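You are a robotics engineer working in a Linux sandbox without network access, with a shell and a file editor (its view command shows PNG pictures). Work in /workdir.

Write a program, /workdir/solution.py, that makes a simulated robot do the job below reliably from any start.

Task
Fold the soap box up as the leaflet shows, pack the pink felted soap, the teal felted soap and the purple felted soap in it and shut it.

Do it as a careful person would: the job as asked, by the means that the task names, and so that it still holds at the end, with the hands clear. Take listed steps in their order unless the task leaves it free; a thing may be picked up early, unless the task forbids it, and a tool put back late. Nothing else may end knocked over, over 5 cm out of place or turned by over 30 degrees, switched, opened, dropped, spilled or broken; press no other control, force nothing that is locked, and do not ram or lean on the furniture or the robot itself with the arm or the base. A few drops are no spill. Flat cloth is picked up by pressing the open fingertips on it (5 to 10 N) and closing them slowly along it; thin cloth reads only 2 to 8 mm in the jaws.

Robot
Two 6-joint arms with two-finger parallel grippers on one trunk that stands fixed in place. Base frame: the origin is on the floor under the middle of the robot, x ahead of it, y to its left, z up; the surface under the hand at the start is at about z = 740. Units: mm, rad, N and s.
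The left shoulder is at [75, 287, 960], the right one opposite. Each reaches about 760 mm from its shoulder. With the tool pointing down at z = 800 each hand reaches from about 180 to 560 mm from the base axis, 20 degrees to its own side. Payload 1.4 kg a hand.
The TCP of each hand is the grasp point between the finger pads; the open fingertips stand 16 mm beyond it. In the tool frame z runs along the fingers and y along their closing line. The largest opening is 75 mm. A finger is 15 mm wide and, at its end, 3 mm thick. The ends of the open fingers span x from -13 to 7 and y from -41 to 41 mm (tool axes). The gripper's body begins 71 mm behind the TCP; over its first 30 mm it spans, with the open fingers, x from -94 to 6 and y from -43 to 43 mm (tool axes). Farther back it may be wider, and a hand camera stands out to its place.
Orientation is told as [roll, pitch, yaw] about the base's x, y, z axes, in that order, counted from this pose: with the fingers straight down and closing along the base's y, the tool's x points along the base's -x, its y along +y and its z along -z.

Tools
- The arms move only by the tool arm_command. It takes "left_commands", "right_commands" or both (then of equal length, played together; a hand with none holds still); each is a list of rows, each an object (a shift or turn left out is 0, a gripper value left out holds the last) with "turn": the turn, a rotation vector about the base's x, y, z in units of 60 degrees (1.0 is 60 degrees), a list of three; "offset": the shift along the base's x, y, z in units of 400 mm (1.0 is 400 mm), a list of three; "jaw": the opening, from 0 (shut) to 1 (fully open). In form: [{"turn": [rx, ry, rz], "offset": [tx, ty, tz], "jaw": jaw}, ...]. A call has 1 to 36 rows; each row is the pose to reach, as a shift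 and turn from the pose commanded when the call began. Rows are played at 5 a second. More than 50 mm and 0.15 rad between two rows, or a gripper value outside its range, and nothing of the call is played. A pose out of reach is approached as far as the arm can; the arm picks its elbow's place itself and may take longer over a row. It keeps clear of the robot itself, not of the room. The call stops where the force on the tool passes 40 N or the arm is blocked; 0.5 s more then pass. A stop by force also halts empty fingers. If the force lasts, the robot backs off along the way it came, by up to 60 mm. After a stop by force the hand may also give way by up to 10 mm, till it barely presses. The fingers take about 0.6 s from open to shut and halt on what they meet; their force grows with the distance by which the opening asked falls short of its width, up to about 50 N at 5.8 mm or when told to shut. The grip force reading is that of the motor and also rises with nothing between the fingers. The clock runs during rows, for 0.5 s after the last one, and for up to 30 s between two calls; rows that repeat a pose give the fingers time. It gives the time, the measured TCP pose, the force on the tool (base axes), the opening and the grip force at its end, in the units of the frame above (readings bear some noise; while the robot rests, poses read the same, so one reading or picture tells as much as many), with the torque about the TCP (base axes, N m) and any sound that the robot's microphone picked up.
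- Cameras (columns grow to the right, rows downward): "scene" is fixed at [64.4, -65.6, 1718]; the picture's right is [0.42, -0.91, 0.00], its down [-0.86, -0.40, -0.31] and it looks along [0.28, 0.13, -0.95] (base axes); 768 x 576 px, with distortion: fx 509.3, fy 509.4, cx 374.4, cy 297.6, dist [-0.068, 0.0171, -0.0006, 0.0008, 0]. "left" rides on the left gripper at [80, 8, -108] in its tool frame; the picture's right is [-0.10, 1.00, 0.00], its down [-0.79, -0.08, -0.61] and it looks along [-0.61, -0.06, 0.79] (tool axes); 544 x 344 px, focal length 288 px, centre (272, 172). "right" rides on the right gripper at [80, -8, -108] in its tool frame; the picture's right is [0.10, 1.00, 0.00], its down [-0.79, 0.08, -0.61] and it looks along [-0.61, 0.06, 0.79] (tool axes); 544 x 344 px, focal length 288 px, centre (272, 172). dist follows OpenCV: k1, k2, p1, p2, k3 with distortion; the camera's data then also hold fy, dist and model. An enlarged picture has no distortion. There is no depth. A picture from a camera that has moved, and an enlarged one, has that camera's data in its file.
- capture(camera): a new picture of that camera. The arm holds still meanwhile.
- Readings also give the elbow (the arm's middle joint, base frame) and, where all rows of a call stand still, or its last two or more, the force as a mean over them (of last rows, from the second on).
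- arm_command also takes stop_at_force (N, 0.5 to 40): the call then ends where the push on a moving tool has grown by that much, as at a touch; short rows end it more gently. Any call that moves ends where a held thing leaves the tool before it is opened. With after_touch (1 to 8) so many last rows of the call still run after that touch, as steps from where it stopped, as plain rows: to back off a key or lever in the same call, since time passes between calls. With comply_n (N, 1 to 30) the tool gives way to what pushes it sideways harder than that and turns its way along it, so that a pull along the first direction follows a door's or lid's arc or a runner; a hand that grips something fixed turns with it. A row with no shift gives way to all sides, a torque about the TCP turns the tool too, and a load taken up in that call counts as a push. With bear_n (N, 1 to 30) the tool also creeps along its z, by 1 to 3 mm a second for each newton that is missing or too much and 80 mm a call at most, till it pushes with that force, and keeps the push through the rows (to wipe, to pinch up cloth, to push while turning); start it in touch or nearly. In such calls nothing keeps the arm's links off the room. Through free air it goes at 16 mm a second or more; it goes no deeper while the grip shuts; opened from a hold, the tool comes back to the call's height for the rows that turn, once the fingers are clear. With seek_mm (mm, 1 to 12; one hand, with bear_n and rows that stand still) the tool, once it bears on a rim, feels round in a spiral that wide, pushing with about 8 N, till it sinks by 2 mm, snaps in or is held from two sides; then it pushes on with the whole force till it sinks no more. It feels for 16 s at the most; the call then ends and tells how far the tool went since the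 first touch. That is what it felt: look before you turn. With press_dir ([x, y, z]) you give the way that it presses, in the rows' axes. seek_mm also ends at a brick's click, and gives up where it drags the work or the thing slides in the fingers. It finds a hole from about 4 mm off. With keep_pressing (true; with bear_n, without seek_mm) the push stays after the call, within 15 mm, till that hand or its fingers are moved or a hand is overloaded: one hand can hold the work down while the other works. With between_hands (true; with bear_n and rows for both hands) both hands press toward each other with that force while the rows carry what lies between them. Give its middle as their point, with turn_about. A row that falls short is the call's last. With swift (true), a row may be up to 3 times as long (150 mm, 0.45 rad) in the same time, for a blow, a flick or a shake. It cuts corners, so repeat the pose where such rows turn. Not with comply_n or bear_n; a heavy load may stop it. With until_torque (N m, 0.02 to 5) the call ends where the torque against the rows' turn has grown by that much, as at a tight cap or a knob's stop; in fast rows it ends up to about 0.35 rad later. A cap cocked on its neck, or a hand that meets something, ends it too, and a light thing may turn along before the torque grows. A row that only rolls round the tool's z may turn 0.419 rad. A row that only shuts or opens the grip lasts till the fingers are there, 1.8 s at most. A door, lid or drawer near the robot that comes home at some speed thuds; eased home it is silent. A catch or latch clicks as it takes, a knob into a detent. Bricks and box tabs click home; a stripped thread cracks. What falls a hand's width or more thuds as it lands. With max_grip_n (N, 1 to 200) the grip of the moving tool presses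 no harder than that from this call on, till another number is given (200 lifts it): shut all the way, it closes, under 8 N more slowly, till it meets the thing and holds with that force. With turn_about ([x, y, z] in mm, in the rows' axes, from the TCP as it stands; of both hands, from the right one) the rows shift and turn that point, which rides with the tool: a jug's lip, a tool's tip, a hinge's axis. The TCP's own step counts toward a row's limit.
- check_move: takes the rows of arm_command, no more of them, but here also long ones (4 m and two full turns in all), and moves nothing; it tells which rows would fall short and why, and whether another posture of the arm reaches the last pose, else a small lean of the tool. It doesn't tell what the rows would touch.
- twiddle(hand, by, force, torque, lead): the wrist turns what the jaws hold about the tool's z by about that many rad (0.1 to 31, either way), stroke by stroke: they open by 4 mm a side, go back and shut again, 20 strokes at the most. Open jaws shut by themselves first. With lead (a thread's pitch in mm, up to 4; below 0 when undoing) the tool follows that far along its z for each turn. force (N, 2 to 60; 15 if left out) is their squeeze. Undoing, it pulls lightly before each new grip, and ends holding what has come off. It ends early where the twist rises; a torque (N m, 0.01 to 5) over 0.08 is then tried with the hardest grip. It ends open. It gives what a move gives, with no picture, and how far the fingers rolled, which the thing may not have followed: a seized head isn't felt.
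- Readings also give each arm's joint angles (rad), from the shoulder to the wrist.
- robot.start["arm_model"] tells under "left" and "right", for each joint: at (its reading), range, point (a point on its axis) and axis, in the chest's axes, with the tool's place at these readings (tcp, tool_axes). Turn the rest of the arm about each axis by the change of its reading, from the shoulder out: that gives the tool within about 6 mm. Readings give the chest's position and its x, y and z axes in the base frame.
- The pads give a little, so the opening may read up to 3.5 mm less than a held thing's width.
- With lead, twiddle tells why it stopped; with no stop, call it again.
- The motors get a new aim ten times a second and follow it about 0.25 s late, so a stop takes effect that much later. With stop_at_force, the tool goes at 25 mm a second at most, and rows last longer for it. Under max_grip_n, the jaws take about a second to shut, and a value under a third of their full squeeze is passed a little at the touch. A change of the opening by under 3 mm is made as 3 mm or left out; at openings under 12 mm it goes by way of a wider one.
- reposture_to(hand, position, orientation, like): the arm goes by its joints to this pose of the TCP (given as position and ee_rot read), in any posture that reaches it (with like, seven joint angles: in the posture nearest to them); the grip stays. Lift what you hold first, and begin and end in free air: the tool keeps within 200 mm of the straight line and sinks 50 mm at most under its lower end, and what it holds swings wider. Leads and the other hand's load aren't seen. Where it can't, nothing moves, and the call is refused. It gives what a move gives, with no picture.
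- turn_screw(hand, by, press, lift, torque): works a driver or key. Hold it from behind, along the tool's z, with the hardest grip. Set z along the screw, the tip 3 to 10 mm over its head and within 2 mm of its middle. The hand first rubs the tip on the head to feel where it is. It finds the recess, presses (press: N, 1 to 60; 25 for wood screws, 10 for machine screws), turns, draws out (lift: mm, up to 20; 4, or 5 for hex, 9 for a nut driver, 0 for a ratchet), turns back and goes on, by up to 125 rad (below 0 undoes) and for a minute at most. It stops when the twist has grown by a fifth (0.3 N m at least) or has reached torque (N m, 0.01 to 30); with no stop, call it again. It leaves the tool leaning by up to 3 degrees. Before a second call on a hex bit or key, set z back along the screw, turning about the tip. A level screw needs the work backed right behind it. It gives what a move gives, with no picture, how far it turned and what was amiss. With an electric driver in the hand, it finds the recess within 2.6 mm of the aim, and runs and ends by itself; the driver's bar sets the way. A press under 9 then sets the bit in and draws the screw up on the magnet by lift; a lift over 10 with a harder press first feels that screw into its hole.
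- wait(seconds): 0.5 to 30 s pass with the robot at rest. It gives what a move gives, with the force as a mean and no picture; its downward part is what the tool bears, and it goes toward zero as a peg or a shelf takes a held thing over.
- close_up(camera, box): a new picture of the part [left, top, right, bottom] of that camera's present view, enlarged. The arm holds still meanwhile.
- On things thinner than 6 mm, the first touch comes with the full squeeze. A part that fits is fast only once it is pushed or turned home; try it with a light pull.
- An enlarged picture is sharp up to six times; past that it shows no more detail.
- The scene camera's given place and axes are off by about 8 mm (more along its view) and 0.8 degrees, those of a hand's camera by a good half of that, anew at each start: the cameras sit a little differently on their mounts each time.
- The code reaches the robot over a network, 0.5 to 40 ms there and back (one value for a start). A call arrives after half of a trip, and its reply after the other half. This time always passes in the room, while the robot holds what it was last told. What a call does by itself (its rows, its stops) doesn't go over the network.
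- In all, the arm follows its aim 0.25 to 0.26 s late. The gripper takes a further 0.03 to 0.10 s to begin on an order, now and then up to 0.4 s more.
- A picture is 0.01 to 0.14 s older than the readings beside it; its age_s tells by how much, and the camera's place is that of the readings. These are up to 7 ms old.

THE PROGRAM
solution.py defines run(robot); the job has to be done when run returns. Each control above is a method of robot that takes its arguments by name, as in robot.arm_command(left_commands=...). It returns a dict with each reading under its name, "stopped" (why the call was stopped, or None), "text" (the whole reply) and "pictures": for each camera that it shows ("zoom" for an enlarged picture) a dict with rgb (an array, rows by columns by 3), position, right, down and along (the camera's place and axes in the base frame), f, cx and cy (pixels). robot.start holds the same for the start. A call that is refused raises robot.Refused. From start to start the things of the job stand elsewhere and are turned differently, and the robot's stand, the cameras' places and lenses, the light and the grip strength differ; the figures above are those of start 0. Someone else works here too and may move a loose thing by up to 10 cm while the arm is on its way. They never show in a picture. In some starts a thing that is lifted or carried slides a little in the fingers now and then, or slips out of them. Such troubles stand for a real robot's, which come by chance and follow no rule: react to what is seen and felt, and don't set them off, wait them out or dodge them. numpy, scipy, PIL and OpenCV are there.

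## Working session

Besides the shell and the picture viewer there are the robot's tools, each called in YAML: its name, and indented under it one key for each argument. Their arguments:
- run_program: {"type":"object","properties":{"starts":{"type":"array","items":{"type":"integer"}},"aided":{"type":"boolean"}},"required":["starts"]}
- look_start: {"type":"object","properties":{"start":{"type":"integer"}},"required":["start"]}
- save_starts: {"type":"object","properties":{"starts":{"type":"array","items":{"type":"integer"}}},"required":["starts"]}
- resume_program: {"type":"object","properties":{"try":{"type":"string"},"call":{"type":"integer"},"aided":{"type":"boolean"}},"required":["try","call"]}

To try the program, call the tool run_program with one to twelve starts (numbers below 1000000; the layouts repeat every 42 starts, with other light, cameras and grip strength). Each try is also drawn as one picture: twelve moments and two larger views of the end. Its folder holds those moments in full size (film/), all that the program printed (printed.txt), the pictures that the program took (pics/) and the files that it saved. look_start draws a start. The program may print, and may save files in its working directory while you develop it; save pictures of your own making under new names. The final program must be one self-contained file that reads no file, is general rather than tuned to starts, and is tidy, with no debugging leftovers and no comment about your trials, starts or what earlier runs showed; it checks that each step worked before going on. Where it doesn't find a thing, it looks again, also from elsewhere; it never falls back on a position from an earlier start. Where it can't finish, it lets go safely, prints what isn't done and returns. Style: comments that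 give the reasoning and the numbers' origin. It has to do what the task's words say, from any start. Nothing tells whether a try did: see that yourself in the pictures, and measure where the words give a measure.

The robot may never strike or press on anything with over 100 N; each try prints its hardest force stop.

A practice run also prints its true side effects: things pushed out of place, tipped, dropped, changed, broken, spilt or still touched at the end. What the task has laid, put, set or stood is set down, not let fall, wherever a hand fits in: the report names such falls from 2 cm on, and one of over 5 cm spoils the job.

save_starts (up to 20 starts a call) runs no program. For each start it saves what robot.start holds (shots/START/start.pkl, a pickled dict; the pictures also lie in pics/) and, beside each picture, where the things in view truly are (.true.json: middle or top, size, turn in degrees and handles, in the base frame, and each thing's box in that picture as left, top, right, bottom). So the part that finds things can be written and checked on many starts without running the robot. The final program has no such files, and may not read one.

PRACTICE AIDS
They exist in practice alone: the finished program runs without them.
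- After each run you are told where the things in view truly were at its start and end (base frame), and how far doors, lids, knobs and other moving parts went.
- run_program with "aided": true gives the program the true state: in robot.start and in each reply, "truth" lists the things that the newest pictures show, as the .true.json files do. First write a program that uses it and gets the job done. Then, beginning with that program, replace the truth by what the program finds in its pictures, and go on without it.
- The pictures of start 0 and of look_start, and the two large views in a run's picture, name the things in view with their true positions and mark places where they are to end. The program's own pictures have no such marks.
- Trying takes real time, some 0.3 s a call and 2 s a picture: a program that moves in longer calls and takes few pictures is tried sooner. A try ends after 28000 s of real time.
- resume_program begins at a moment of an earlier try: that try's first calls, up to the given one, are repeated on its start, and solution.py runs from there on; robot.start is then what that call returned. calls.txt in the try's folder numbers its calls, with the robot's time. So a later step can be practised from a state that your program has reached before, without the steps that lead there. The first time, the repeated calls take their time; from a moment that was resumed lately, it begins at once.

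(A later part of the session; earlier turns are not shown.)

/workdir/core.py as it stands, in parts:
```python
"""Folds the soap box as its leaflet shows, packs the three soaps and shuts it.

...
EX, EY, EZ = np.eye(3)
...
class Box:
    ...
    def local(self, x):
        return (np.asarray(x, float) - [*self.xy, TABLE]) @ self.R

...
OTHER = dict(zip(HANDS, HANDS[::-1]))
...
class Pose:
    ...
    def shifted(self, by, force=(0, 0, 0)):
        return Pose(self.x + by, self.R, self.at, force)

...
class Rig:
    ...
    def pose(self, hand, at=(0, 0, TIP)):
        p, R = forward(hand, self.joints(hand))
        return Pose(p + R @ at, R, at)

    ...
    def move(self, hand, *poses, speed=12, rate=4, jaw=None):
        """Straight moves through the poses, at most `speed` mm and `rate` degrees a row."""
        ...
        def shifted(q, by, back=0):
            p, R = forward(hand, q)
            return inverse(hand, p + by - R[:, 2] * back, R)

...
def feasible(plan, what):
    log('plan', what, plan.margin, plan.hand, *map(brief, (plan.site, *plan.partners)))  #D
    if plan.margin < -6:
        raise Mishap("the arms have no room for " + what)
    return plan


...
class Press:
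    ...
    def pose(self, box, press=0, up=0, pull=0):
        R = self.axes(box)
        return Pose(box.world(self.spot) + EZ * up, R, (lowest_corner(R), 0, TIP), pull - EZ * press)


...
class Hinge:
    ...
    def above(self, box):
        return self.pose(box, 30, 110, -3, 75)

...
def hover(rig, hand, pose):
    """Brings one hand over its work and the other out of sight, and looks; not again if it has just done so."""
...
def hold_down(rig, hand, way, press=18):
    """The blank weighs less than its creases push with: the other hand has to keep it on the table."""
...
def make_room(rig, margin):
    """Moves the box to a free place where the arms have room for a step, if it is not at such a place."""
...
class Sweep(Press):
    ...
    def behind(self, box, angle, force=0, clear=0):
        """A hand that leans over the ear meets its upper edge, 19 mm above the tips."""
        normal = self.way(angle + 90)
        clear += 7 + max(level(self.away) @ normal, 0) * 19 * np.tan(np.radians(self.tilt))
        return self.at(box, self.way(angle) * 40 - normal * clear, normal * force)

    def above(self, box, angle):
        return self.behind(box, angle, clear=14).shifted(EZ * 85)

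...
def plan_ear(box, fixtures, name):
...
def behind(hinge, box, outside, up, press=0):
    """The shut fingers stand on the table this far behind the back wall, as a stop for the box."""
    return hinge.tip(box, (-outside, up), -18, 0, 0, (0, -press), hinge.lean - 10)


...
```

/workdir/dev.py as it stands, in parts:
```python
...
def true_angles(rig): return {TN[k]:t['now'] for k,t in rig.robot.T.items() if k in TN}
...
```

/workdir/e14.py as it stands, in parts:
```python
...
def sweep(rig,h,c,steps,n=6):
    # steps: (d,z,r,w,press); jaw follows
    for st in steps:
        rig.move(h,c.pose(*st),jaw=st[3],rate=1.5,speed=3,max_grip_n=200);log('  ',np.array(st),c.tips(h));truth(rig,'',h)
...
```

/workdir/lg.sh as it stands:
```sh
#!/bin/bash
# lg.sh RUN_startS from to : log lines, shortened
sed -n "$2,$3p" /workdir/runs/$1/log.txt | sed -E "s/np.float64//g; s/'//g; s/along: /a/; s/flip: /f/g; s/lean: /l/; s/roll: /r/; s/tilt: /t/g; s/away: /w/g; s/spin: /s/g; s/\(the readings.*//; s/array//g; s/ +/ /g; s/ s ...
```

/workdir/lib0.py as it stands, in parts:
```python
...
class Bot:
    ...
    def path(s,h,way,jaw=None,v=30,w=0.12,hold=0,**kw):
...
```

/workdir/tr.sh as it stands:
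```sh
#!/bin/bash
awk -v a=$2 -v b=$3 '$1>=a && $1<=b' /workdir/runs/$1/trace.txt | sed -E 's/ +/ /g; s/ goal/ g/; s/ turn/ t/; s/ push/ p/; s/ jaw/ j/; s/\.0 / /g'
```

```bash
cd /workdir; ./lg.sh 094_start18 10 300 110 | grep -v '^[0-9]* [0-9]* [0-9]* -*[0-9]* 0\.[89]. | ([-0-9 ]*) $' | grep -vE '^(P |plan|room)' | sed -n '1,200p' | tail -n +22 | cut -c1-105
```

```text
253 349 199 -11 far=34 0.95 | (350 197 -11) far=33
 TEXT 263 [stopped in row 7 (left hand): the held thing left the tool]
275 351 202 -12 far=72 0.96 | (352 199 -12) far=72
288 flat [45.2 3.9] [27.4 15.7] (345 200 -12) far=139 FBE=-10 FFE=-10
294 340 203 -13 far=84 FFE=-1 FBE=-18 0.91 | (339 201 -13) far=82 FBE=0 FFE=0
304 flat [50.5 3.2] [34.4 13.7] (331 203 -14) far=147 FBE=-28 FFE=-28
310 324 206 -14 far=87 FFE=-11 FBE=-3 0.92 | (326 203 -15) far=87 FBE=-12 FFE=-12
KEEP s1 call 310 cpu 19
STEP 2 the far front ear
312 324 206 -14 !FBE=-3 0.96 | (326 203 -15) 
316 323 206 -15 !FBE=-3 0.90 | (326 203 -15) 
329 388 183 -4 near=88 !FBE=-3 0.95 | (389 181 -5) 
332 386 183 -5 !FBE=-3 0.91 | (389 181 -5) 
343 swept [7.8 4.2 6.2] (389 181 -5) FFE=1
350 399 182 -1 far=81 FFE=34 !FBE=-3 0.70 | (402 180 0) far=68 FBE=-10 FFE=-2
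353 400 183 -1 !far=81 !FBE=-3 !FFE=34 0.77 | (402 180 0) 
365 swept [10.8 3.7 8.8] (403 179 0) 
MISHAP 365 a pose is out of reach
374 399 182 -1 far=93 FFE=61 !FBE=-3 0.78 | (401 180 0) 
377 393 186 -0 !far=93 !FBE=-3 !FFE=61 0.80 | (401 180 0) 
386 swept [9.1 4.1 8.5] (401 180 0) 
393 396 184 0 far=85 FFE=90 !FBE=-3 0.87 | (403 180 0) far=85
KEEP s2 call 393 cpu 24
STEP 3 the near front ear
396 397 187 -0 !FBE=-3 !FFE=90 0.89 | (403 180 0) 
408 swept [-16.2 3.6 5.4] (403 180 0) near=124 NFE=0
415 404 194 -1 near=86 NFE=-1 !FBE=-3 !FFE=90 0.87 | (408 189 0) near=89 NFE=2
427 swept [-25.7 -74.4 -0.6] (409 192 -1) near=95 NFE=24
434 412 210 -1 near=86 NFE=-1 !FBE=-3 !FFE=90 0.87 | (416 204 -1) near=89 NFE=4
436 413 208 -1 !FBE=-3 !FFE=90 0.84 | (416 204 -1) 
440 413 208 -1 !FBE=-3 !FFE=90 0.70 | (416 204 -1) 
453 373 185 -0 near=88 !FBE=-3 !FFE=90 0.86 | (376 181 0) 
456 372 187 -0 !FBE=-3 !FFE=90 0.93 | (376 181 0) 
468 swept [-8.1 -1.7 -0.9] (376 181 0) near=80 NFE=165
475 383 208 -3 near=85 NFE=97 !FBE=-3 !FFE=90 0.88 | (386 204 -3) near=88 NFE=97
KEEP s3 call 475 cpu 29
STEP 4 the far back ear
479 385 206 -3 !FBE=-3 !FFE=90 0.79 | (386 204 -3) 
491 swept [ 7.3 -0.3 3.1] (386 203 -3) far=72 FBE=163
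498 384 207 -3 far=85 FBE=97 !FFE=90 0.84 | (385 203 -3) far=85 FBE=96
KEEP s4 call 498 cpu 31
STEP 5 the near back ear
501 381 207 -3 !FFE=90 0.83 | (385 203 -3) 
513 swept [-7.3 -0.8 -1.4] (385 203 -3) near=80 NBE=162
520 383 200 -1 near=87 NBE=98 !FFE=90 0.83 | (388 196 -1) near=89 NBE=95
KEEP s5 call 520 cpu 33
STEP 6 the front wall
522 384 200 -1 !FFE=90 0.88 | (388 196 -1) 
526 385 199 -1 !FFE=90 0.86 | (388 196 -1) 
R top l -1 0 7 9N,7,7 6N,6,6 7N,6,6 6N,0,-1
550 385 201 -1 top=11 !FFE=90 0.86 | (389 198 -1) top=8 inner=2
552 385 202 -1 !FFE=90 0.88 | (389 198 -1) 
556 386 202 -1 !FFE=90 0.84 | (389 198 -1) 
R top l -1 0 6 9N,5,5 8N,1,0 8N,-1,-3 10N,-3,-5
580 385 206 -1 top=18 !inner=0 !FFE=90 0.87 | (389 203 -1) top=10 inner=9
582 385 207 -1 !top=18 !inner=0 !FFE=90 0.88 | (389 203 -1) 
586 386 207 -1 !top=18 !inner=0 !FFE=90 0.85 | (389 203 -1) 
R top l -1 0 7 7N,6,4 8N,3,1 8N,-1,-4 8N,-2,-7
610 387 207 -0 top=31 !inner=0 !FFE=90 0.85 | (391 204 0) inner=22
612 387 208 -0 !top=31 !inner=0 !FFE=90 0.88 | (391 204 0) 
616 388 208 -0 !top=31 !inner=0 !FFE=90 0.80 | (391 204 0) 
631 359 197 -9 near=86 !top=31 !inner=0 !FFE=90 0.88 | (362 193 -8) 
634 359 197 -9 !top=31 !inner=0 !FFE=90 0.81 | (362 193 -8) 
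MISHAP 649 the fingers have missed the card
658 358 194 -9 front=-0 top=8 inner=2 !FFE=90 0.88 | (361 188 -8) 
659 358 194 -9 !inner=2 !FFE=90 0.88 | (361 188 -8) 
663 358 192 -8 !inner=2 !FFE=90 0.85 | (361 188 -8) top=5 inner=8
R top l -1 0 7 8N,4,3 8N,1,0 7N,-1,-3 7N,-4,-8
687 358 190 -8 top=21 !inner=2 !FFE=90 0.84 | (363 186 -8) top=8 inner=17
689 359 190 -8 !top=21 !inner=2 !FFE=90 0.87 | (363 186 -8) 
693 359 190 -8 !top=21 !inner=2 !FFE=90 0.85 | (363 186 -8) 
R top l -1 0 7 10N,4,-35
711 362 202 -8 top=40 !inner=2 !FFE=90 0.90 | (366 198 -7) top=12 inner=33
715 362 202 -8 !top=40 !inner=2 !FFE=90 0.85 | (366 198 -7) 
MISHAP 730 the fingers have missed the card
739 361 200 -8 front=-1 top=11 inner=2 !FFE=90 0.88 | (365 194 -7) 
740 361 199 -8 !inner=2 !FFE=90 0.88 | (365 194 -7) 
744 362 198 -8 !inner=2 !FFE=90 0.84 | (365 194 -7) top=6 inner=10
R top l -1 0 7 9N,5,3 9N,2,0 6N,-1,-3 9N,-6,-11
768 364 196 -8 top=25 !inner=2 !FFE=90 0.84 | (368 192 -7) top=9 inner=20
772 365 196 -8 !top=25 !inner=2 !FFE=90 0.85 | (368 192 -7) 
789 carried (368 193 -7 tilt 5) back=5 front=2 top=27 inner=66
795 roll 45 45 [-44.8 6.7] 8 (368 193 -7 tilt 5) 
796 roll 30 42 [-44. 6.3] 6 (368 193 -7 tilt 5) 
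798 roll 15 39 [-47.3 5.2] 3 (370 197 -7) back=1 top=22 inner=59
 TEXT 799 [stopped in row 4 (right hand): the held thing left the tool]
802 roll 5 35 [-19.9 15.3] 3 (370 197 -7) 
803 roll 0 28 [-20.5 14.2] 3 (370 197 -7) 
805 roll 0 20 [-19.8 13. ] 3 (380 224 -11) front=-0 top=27 inner=67
806 roll 0 13 [-19.8 12.4] 3 (380 224 -11) 
808 roll 0 10 [-19.7 12.3] 3 (380 224 -11) top=25
KEEP rolled call 809 cpu 73
819 ridge 20 [ 40.1 -66.1 8.5] (380 224 -11) top=24
821 jaws 7 (380 224 -11) inner=65
 TEXT 822 ["right hand out of reach, approached as far as the arm can: row 1 (row 1: the arm cant take th
825 jaws 12 (380 224 -11) inner=62
828 ridge 28 [ 41.1 -66.1 9.3] (380 224 -11) 
830 jaws 7 (380 224 -11) inner=65
832 jaws 12 (380 224 -11) inner=62
836 ridge 34 [ 39.2 -65.1 9.1] (380 224 -11) 
838 jaws 7 (380 224 -11) inner=66
840 jaws 12 (380 224 -11) top=22 inner=61
847 365 190 -12 front=46 top=54 inner=55 !NFE=90 !FFE=90 0.45 | (379 234 -11) top=14 inner=39
MISHAP 847 the box is not as expected
GIVEUP the box is not as expected
```

```bash
cd /workdir; grep -E 'calibrate|P.*ear|plan the.*ear|plan the front' runs/094_start18/log.txt | sed -n '3p;6,20p' | sed -E "s/'//g;s/plan the//;s/ +/ /g" | cut -c1-140; ./tr.sh 094_start18 333 346 | grep ' r g' | cut -c1-110; cat > pic.py <<'E'
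import sys,glob,cv2,numpy as np,os
# pic.py RUN call... : the pictures taken by these calls (capture/close_up), side by side
run=sys.argv[1];calls=[l.split() for l in open(f'runs/{run}/calls.txt')]
files=sorted(glob.glob(f'runs/{run}/pics/*.png'),key=lambda f:int(os.path.basename(f).split('_')[0]))
print(len(files),sum(c[-1] in('capture','close_up') for c in calls))
E
python3 pic.py 094_start18; ls runs/094_start18/pics | grep png | sed -n '100,135p' | tr '\n' ' '; sed -n '330,345p' runs/094_start18/calls.txt | tr '\n' ';'
```

```text
 calibrate left 91.5 [ 0.3 -0.6 1.9 -0.5 -0.2 3. ] [8.3 4.2 3.4] [375.5 225.5] False
 calibrate right 84.3 [ 0.1 0.5 -0.9 5.8 -0.3 0.3] [19.5 -1.4 -6.6] [376.2 225.4] False
 near 31.7 left {along: 0, flip: -1, lean: 0, roll: 35}
 near 33.8 left {along: 0, flip: -1, lean: 0, roll: 35}
 near 21.2 left {along: 0, flip: 1, lean: 0, roll: 35}
 near 18.5 left {along: 0, flip: -1, lean: 0, roll: 35}
STEP 2 the far front ear
 far front ear 12.8 right {far: 1, back: -1, tilt: 22, away: 225, spin: 240} {tilt: 30, away: 90, spin: 150}
 far front ear 17.3 right {far: 1, back: -1, tilt: 22, away: 225, spin: 210} {tilt: 30, away: 120, spin: 150}
 far front ear 12.8 right {far: 1, back: -1, tilt: 34, away: 270, spin: 240} {tilt: 30, away: 90, spin: 60}
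STEP 3 the near front ear
 near front ear 18.9 right {far: -1, back: -1, tilt: 10, away: 270, spin: 60} {tilt: 30, away: 90, spin: 30}
 near front ear 18.6 right {far: -1, back: -1, tilt: 10, away: 270, spin: 60} {tilt: 30, away: 90, spin: 30}
 near front ear 17.5 right {far: -1, back: -1, tilt: 10, away: 270, spin: 60} {tilt: 30, away: 90, spin: 30}
STEP 4 the far back ear
 far back ear 16.4 left {far: 1, back: 1, tilt: 34, away: 180, spin: 120} {tilt: 30, away: -120, spin: 90}
339 fold_ear r g 121.2 -117.1 113 off -0.1 4 1.5 t 0.3 -0.5 0.3 F 0 0 0 p 0 -0.5 -0 j 0/0 40N |2|
340 fold_ear r g 121.2 -117.1 28 off -0.2 2 3.8 t 0.3 -0.8 0 F 0 0 0 p 0.7 0.3 -1.2 j 0/0 41N |5|
341 fold_ear r g 61.5 -51.2 28 off 6.8 4.9 6.2 t 1.5 -1.7 -0.3 F 1 0.5 0 p 0.1 0 -0.1 j 0/0 40N |8|
344 fold_ear r g 116.5 -58.2 28 off -5.6 -15.2 -3.3 t -2.8 1.2 -0.9 F 0 0 0 p 1.7 2.4 -1.8 j 0/0 40N |11|
345 fold_ear r g 111.5 -58.2 28 off -7.4 4.1 3.8 t 0.5 0.8 0.6 F 0 0 0 p 2 0.4 -1.8 j 0/0 42N |11|
173 170
529_zoom.png 530_left.png 543_left.png 549_zoom.png 550_left.png 552_zoom.png 553_left.png 566_left.png 572_zoom.png 573_left.png 575_zoom.png 576_scene.png 578_zoom.png 579_left.png 602_zoom.png 603_left.png 606_zoom.png 607_scene.png 609_zoom.png 610_left.png 633_zoom.png 634_left.png 637_zoom.png 638_scene.png 640_zoom.png 641_left.png 664_zoom.png 665_left.png 667_zoom.png 668_scene.png 670_zoom.png 671_left.png 686_zoom.png 688_zoom.png 689_right.png 714_zoom.png 330 595.7 s arm_command;331 595.7 s close_up;332 595.8 s capture;333 600.2 s arm_command;334 601.6 s arm_command;335 602.3 s arm_command;336 603.0 s arm_command;337 603.7 s arm_command;338 607.3 s arm_command;339 608.5 s arm_command;340 610.2 s arm_command;341 616.4 s arm_command;342 622.9 s wait;343 622.9 s capture;344 627.1 s arm_command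;345 630.2 s arm_command;
```

```bash
cd /workdir; cat > pic.py <<'E'
import sys,glob,cv2,numpy as np,os
# pic.py RUN call... : the pictures taken by these calls (capture/close_up), in a grid
run=sys.argv[1];calls=[l.split() for l in open(f'runs/{run}/calls.txt')]
files=sorted(glob.glob(f'runs/{run}/pics/*.png'),key=lambda f:int(os.path.basename(f).split('_')[0]))
shots=[int(c[0]) for c in calls if c[-1] in('capture','close_up')]
m=dict(zip(shots[::-1],files[::-1]));ims=[]
for n in sys.argv[2:]:
    im=cv2.imread(m[min(m,key=lambda k:abs(k-int(n)))]);ims.append(cv2.resize(im,None,fx=344/im.shape[0],fy=344/im.shape[0],interpolation=cv2.INTER_AREA))
rows=[np.hstack(ims[i:i+2]) for i in range(0,len(ims),2)];w=max(r.shape[1] for r in rows)
cv2.imwrite('o.png',np.vstack([np.pad(r,((0,0),(0,w-r.shape[1]),(0,0))) for r in rows]))
E
python3 pic.py 094_start18 332 343 350 408
```

```text
(no output)
```

View /workdir/o.png

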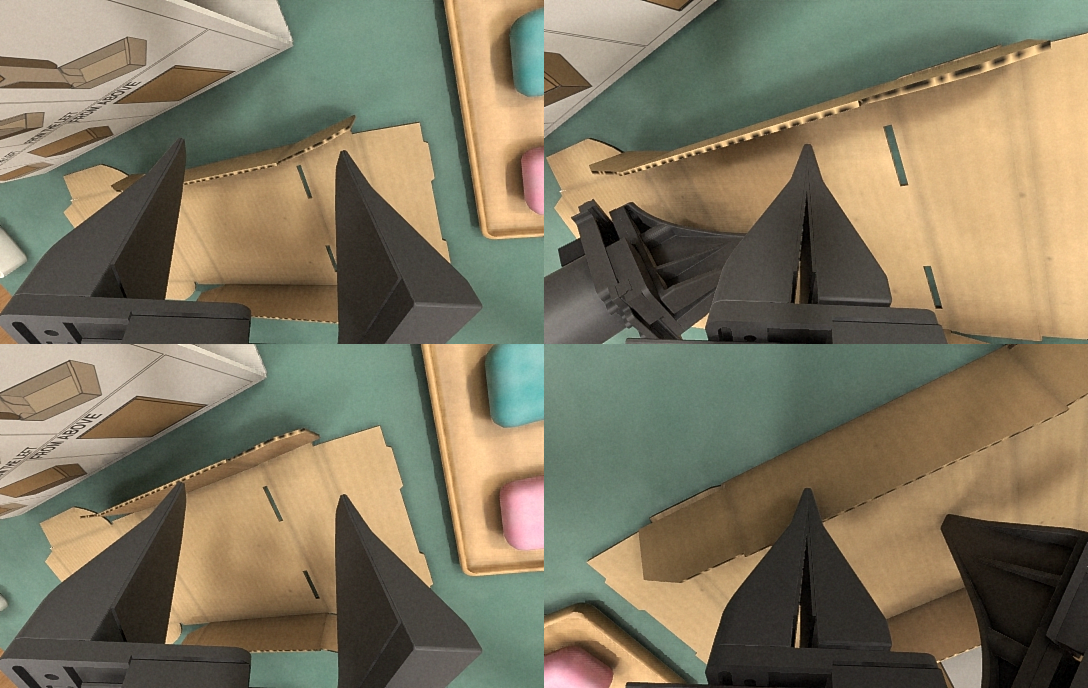

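```bash
cd /workdir; cat > e.py <<'E'
name='far front ear'
make_room(rig, lambda box, fixtures: plan_ear(box, fixtures, name).margin)
_, hand, sweep, (holder,) = feasible(plan_ear(rig.box, rig.fixtures, name), "the " + name)
hover(rig, hand, sweep.above(rig.box, -12))
box=rig.box
def rep(tag):
    rig.robot.capture(camera=hand);a=true_angles(rig)
    log(rig.robot.n,tag,{short(k):a.get(k) for k in('far',name,'front')},box.local(rig.pose(hand).x)-box.local(rig.goal[hand].x),rig.robot.T['soap box']['centre'],rig.robot.T['soap box'].get('tilt'))
rep('free')
hold_down(rig, OTHER[hand], holder)
rep('held')
for press in (18,4):
    rig.move('left',holder.pose(box,press));rig.holding['left']=rig.goal['left']
    rig.move(hand, sweep.above(box, -12), jaw=0)
    rig.move(hand, sweep.behind(box, -12, clear=14), speed=15)
    for a in (-10,0,10,20,32,45):
        rig.move(hand, sweep.behind(box, a, max(a, 0) / 130), speed=6);rep(f'{press} {a}')
        if a==20: rig.robot.close_up(camera=hand,box=[170,60,400,210])
    rig.move(hand,rig.goal[hand].shifted(EZ*60));rep('up')
E
echo '{"resume":"094/s1","step":2,"last":1,"after":"e.py"}' > cfg.json
```

```text
(no output)
```

resume_program:
  try: "094_start18"
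  call: 310
  aided: true

```text
start 18: the program ran to its end; ended at 631 s after 66 calls; force stops 0; side effects: soap box is still touched; picture: runs/095_start18/film.png
truly, at the start (base frame, mm): soap box middle [376.0, 223.0, 741.0], turned 6.0 degrees; pink felted soap middle [392.0, -99.0, 755.0], turned -94.0 degrees; soap box inside top [376.0, 225.0, 743.0], turned 6.0 degrees; teal felted soap middle [477.0, -104.0, 755.0], turned -94.0 degrees; purple felted soap middle [562.0, -109.0, 755.0], turned -94.0 degrees; soap box left side middle [266.0, 212.0, 741.0], turned to 0.0 degrees (shut 90.0, open 0.0); soap box left back ear middle [255.0, 321.0, 741.0], turned to 0.0 degrees (shut 90.0, open 0.0); soap box back wall middle [365.0, 333.0, 741.0], turned to -0.0 degrees (shut 90.0, open 0.0); soap box front wall middle [387.0, 113.0, 741.0], turned to -0.0 degrees (shut 90.0, open 0.0); soap box left front ear middle [278.0, 100.0, 741.0], turned to -0.0 degrees (shut 90.0, open 0.0); soap box wall top middle [390.0, 87.0, 741.0], turned to -0.0 degrees (shut 90.0, open 0.0); soap box right side middle [486.0, 234.0, 741.0], turned to 0.0 degrees (shut 90.0, open 0.0); soap box inner wall middle [393.0, 60.0, 741.0], turned to 0.0 degrees (shut 90.0, open 0.0); soap box right back ear middle [474.0, 343.0, 741.0], turned to 0.0 degrees (shut 90.0, open 0.0); leaflet middle [601.0, 267.0, 888.0], turned -90.0 degrees; soap box right front ear middle [497.0, 122.0, 741.0], turned to -0.0 degrees (shut 90.0, open 0.0)
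truly, at the end (base frame, mm): soap box middle [386.0, 181.0, 741.0], turned -7.0 degrees; pink felted soap middle [392.0, -99.0, 755.0], turned -94.0 degrees; soap box inside top [386.0, 183.0, 743.0], turned -7.0 degrees; teal felted soap middle [477.0, -104.0, 755.0], turned -94.0 degrees; purple felted soap middle [562.0, -109.0, 755.0], turned -94.0 degrees; soap box back wall middle [399.0, 291.0, 741.0], turned to 0.0 degrees (shut 90.0, open 0.0); soap box right front ear middle [459.0, 60.0, 765.0], turned to 1.4 degrees (shut 90.0, open 0.0); soap box right side middle [473.0, 171.0, 765.0], turned to 87.5 degrees (shut 90.0, open 0.0); soap box left side middle [299.0, 192.0, 765.0], turned to 88.7 degrees (shut 90.0, open 0.0); soap box right back ear middle [491.0, 279.0, 765.0], turned to -11.5 degrees (shut 90.0, open 0.0); soap box front wall middle [373.0, 72.0, 742.0], turned to 0.0 degrees (shut 90.0, open 0.0); soap box wall top middle [370.0, 45.0, 742.0], turned to 0.6 degrees (shut 90.0, open 0.0); soap box left back ear middle [304.0, 300.0, 765.0], turned to -17.8 degrees (shut 90.0, open 0.0); soap box inner wall middle [366.0, 19.0, 742.0], turned to 1.2 degrees (shut 90.0, open 0.0); soap box lid middle [411.0, 395.0, 741.0], turned to -0.0 degrees (shut 90.0, open 0.0); soap box left front ear middle [277.0, 82.0, 765.0], turned to -17.8 degrees (shut 90.0, open 0.0)
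truly, parts that move: soap box left side turns from 90 (shut) to 0 (open) degrees: 0 at the start, 0 to 149.2 on the way, 88.7 at the end; soap box left back ear turns from 90 (shut) to 0 (open) degrees: 0 at the start, -38.9 to 0 on the way, -17.8 at the end; soap box back wall turns from 90 (shut) to 0 (open) degrees: -0 at the start, -0.8 to 0.7 on the way, 0 at the end; soap box front wall turns from 90 (shut) to 0 (open) degrees: -0 at the start, -3.2 to 0.5 on the way, 0 at the end; soap box left front ear turns from 90 (shut) to 0 (open) degrees: -0 at the start, -38.9 to -0 on the way, -17.8 at the end; soap box wall top turns from 90 (shut) to 0 (open) degrees: -0 at the start, -0.1 to 0.7 on the way, 0.6 at the end; soap box right side turns from 90 (shut) to 0 (open) degrees: 0 at the start, 0 to 146.6 on the way, 87.5 at the end; soap box inner wall turns from 90 (shut) to 0 (open) degrees: 0 at the start, 0 to 1.7 on the way, 1.2 at the end
```

```bash
cd /workdir; ./lg.sh 095_start18 1 40 130
```

```text
312 324 205 -14 !FBE=-3 0.96 | (326 203 -15) far=87 FBE=-12 FFE=-12 near=88 NBE=-18 NFE=-18
room 1 12.8 22 (([385., 185.]), -4.0)
plan moving the box 28.1 left {a0, f1, l0, r35}
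316 323 206 -15 !FBE=-3 0.91 | (326 203 -15) 
328 388 183 -4 near=88 !FBE=-3 0.95 | (390 181 -5) 
P far front ear 12.8 right {far: 1, back: -1, t22, w225, s240} {t30, w90, s150}
331 386 185 -5 !FBE=-3 0.91 | (390 181 -5) 
332 free {far: 87.3, FFE: -11.5, front: 0.2} [-2.1 1.5 6.1] [390.0, 181.0, 742.0] 0
340 held {far: 87.3, FFE: -11.5, front: 0.2} [-1.4 2. 5.7] [390.0, 181.0, 741.0] 0
345 18 -10 {far: 89.7, FFE: -1.4, front: 0.2} [6.5 5.8 6.9] [390.0, 181.0, 741.0] 0
347 18 0 {far: 92.4, FFE: 6.1, front: 0.2} [6.1 7.4 6.8] [390.0, 181.0, 741.0] 0
349 18 10 {far: 98.5, FFE: 11.0, front: 0.1} [5.4 8. 6.3] [390.0, 181.0, 741.0] 0
351 18 20 {far: 99.6, FFE: 10.3, front: -0.0} [10.1 6.7 8.7] [389.0, 181.0, 741.0] 0
354 18 32 {far: 100.1, FFE: 10.3, front: -0.1} [17. 3.7 10.3] [389.0, 181.0, 742.0] 0
356 18 45 {far: 104.2, FFE: 10.2, front: -1.1} [21.4 -1.6 11.4] [389.0, 181.0, 742.0] 0
358 up {far: 87.5, FFE: 0.8, front: 0.0} [ 2.4 -3.8 -1.3] [389.0, 181.0, 741.0] 0
363 4 -10 {far: 91.0, FFE: 8.4, front: 0.0} [3.7 5.1 3.4] [389.0, 181.0, 741.0] 0
365 4 0 {far: 94.7, FFE: 10.4, front: 0.0} [5.2 7.2 4.8] [389.0, 181.0, 741.0] 0
367 4 10 {far: 98.3, FFE: 12.1, front: 0.0} [7. 7.2 5.1] [389.0, 181.0, 741.0] 0
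369 4 20 {far: 100.0, FFE: 11.6, front: -0.3} [9.6 6.7 7.5] [389.0, 181.0, 742.0] 0
372 4 32 {far: 104.5, FFE: 11.4, front: -1.4} [13.1 2.8 8.2] [387.0, 181.0, 742.0] 0
374 4 45 {far: 111.2, FFE: 11.4, front: -3.2} [16.2 -1.6 8. ] [387.0, 181.0, 743.0] 1
376 up {far: 87.5, FFE: 1.4, front: 0.0} [ 3.3 -2.2 -3.1] [386.0, 181.0, 741.0] 0
```

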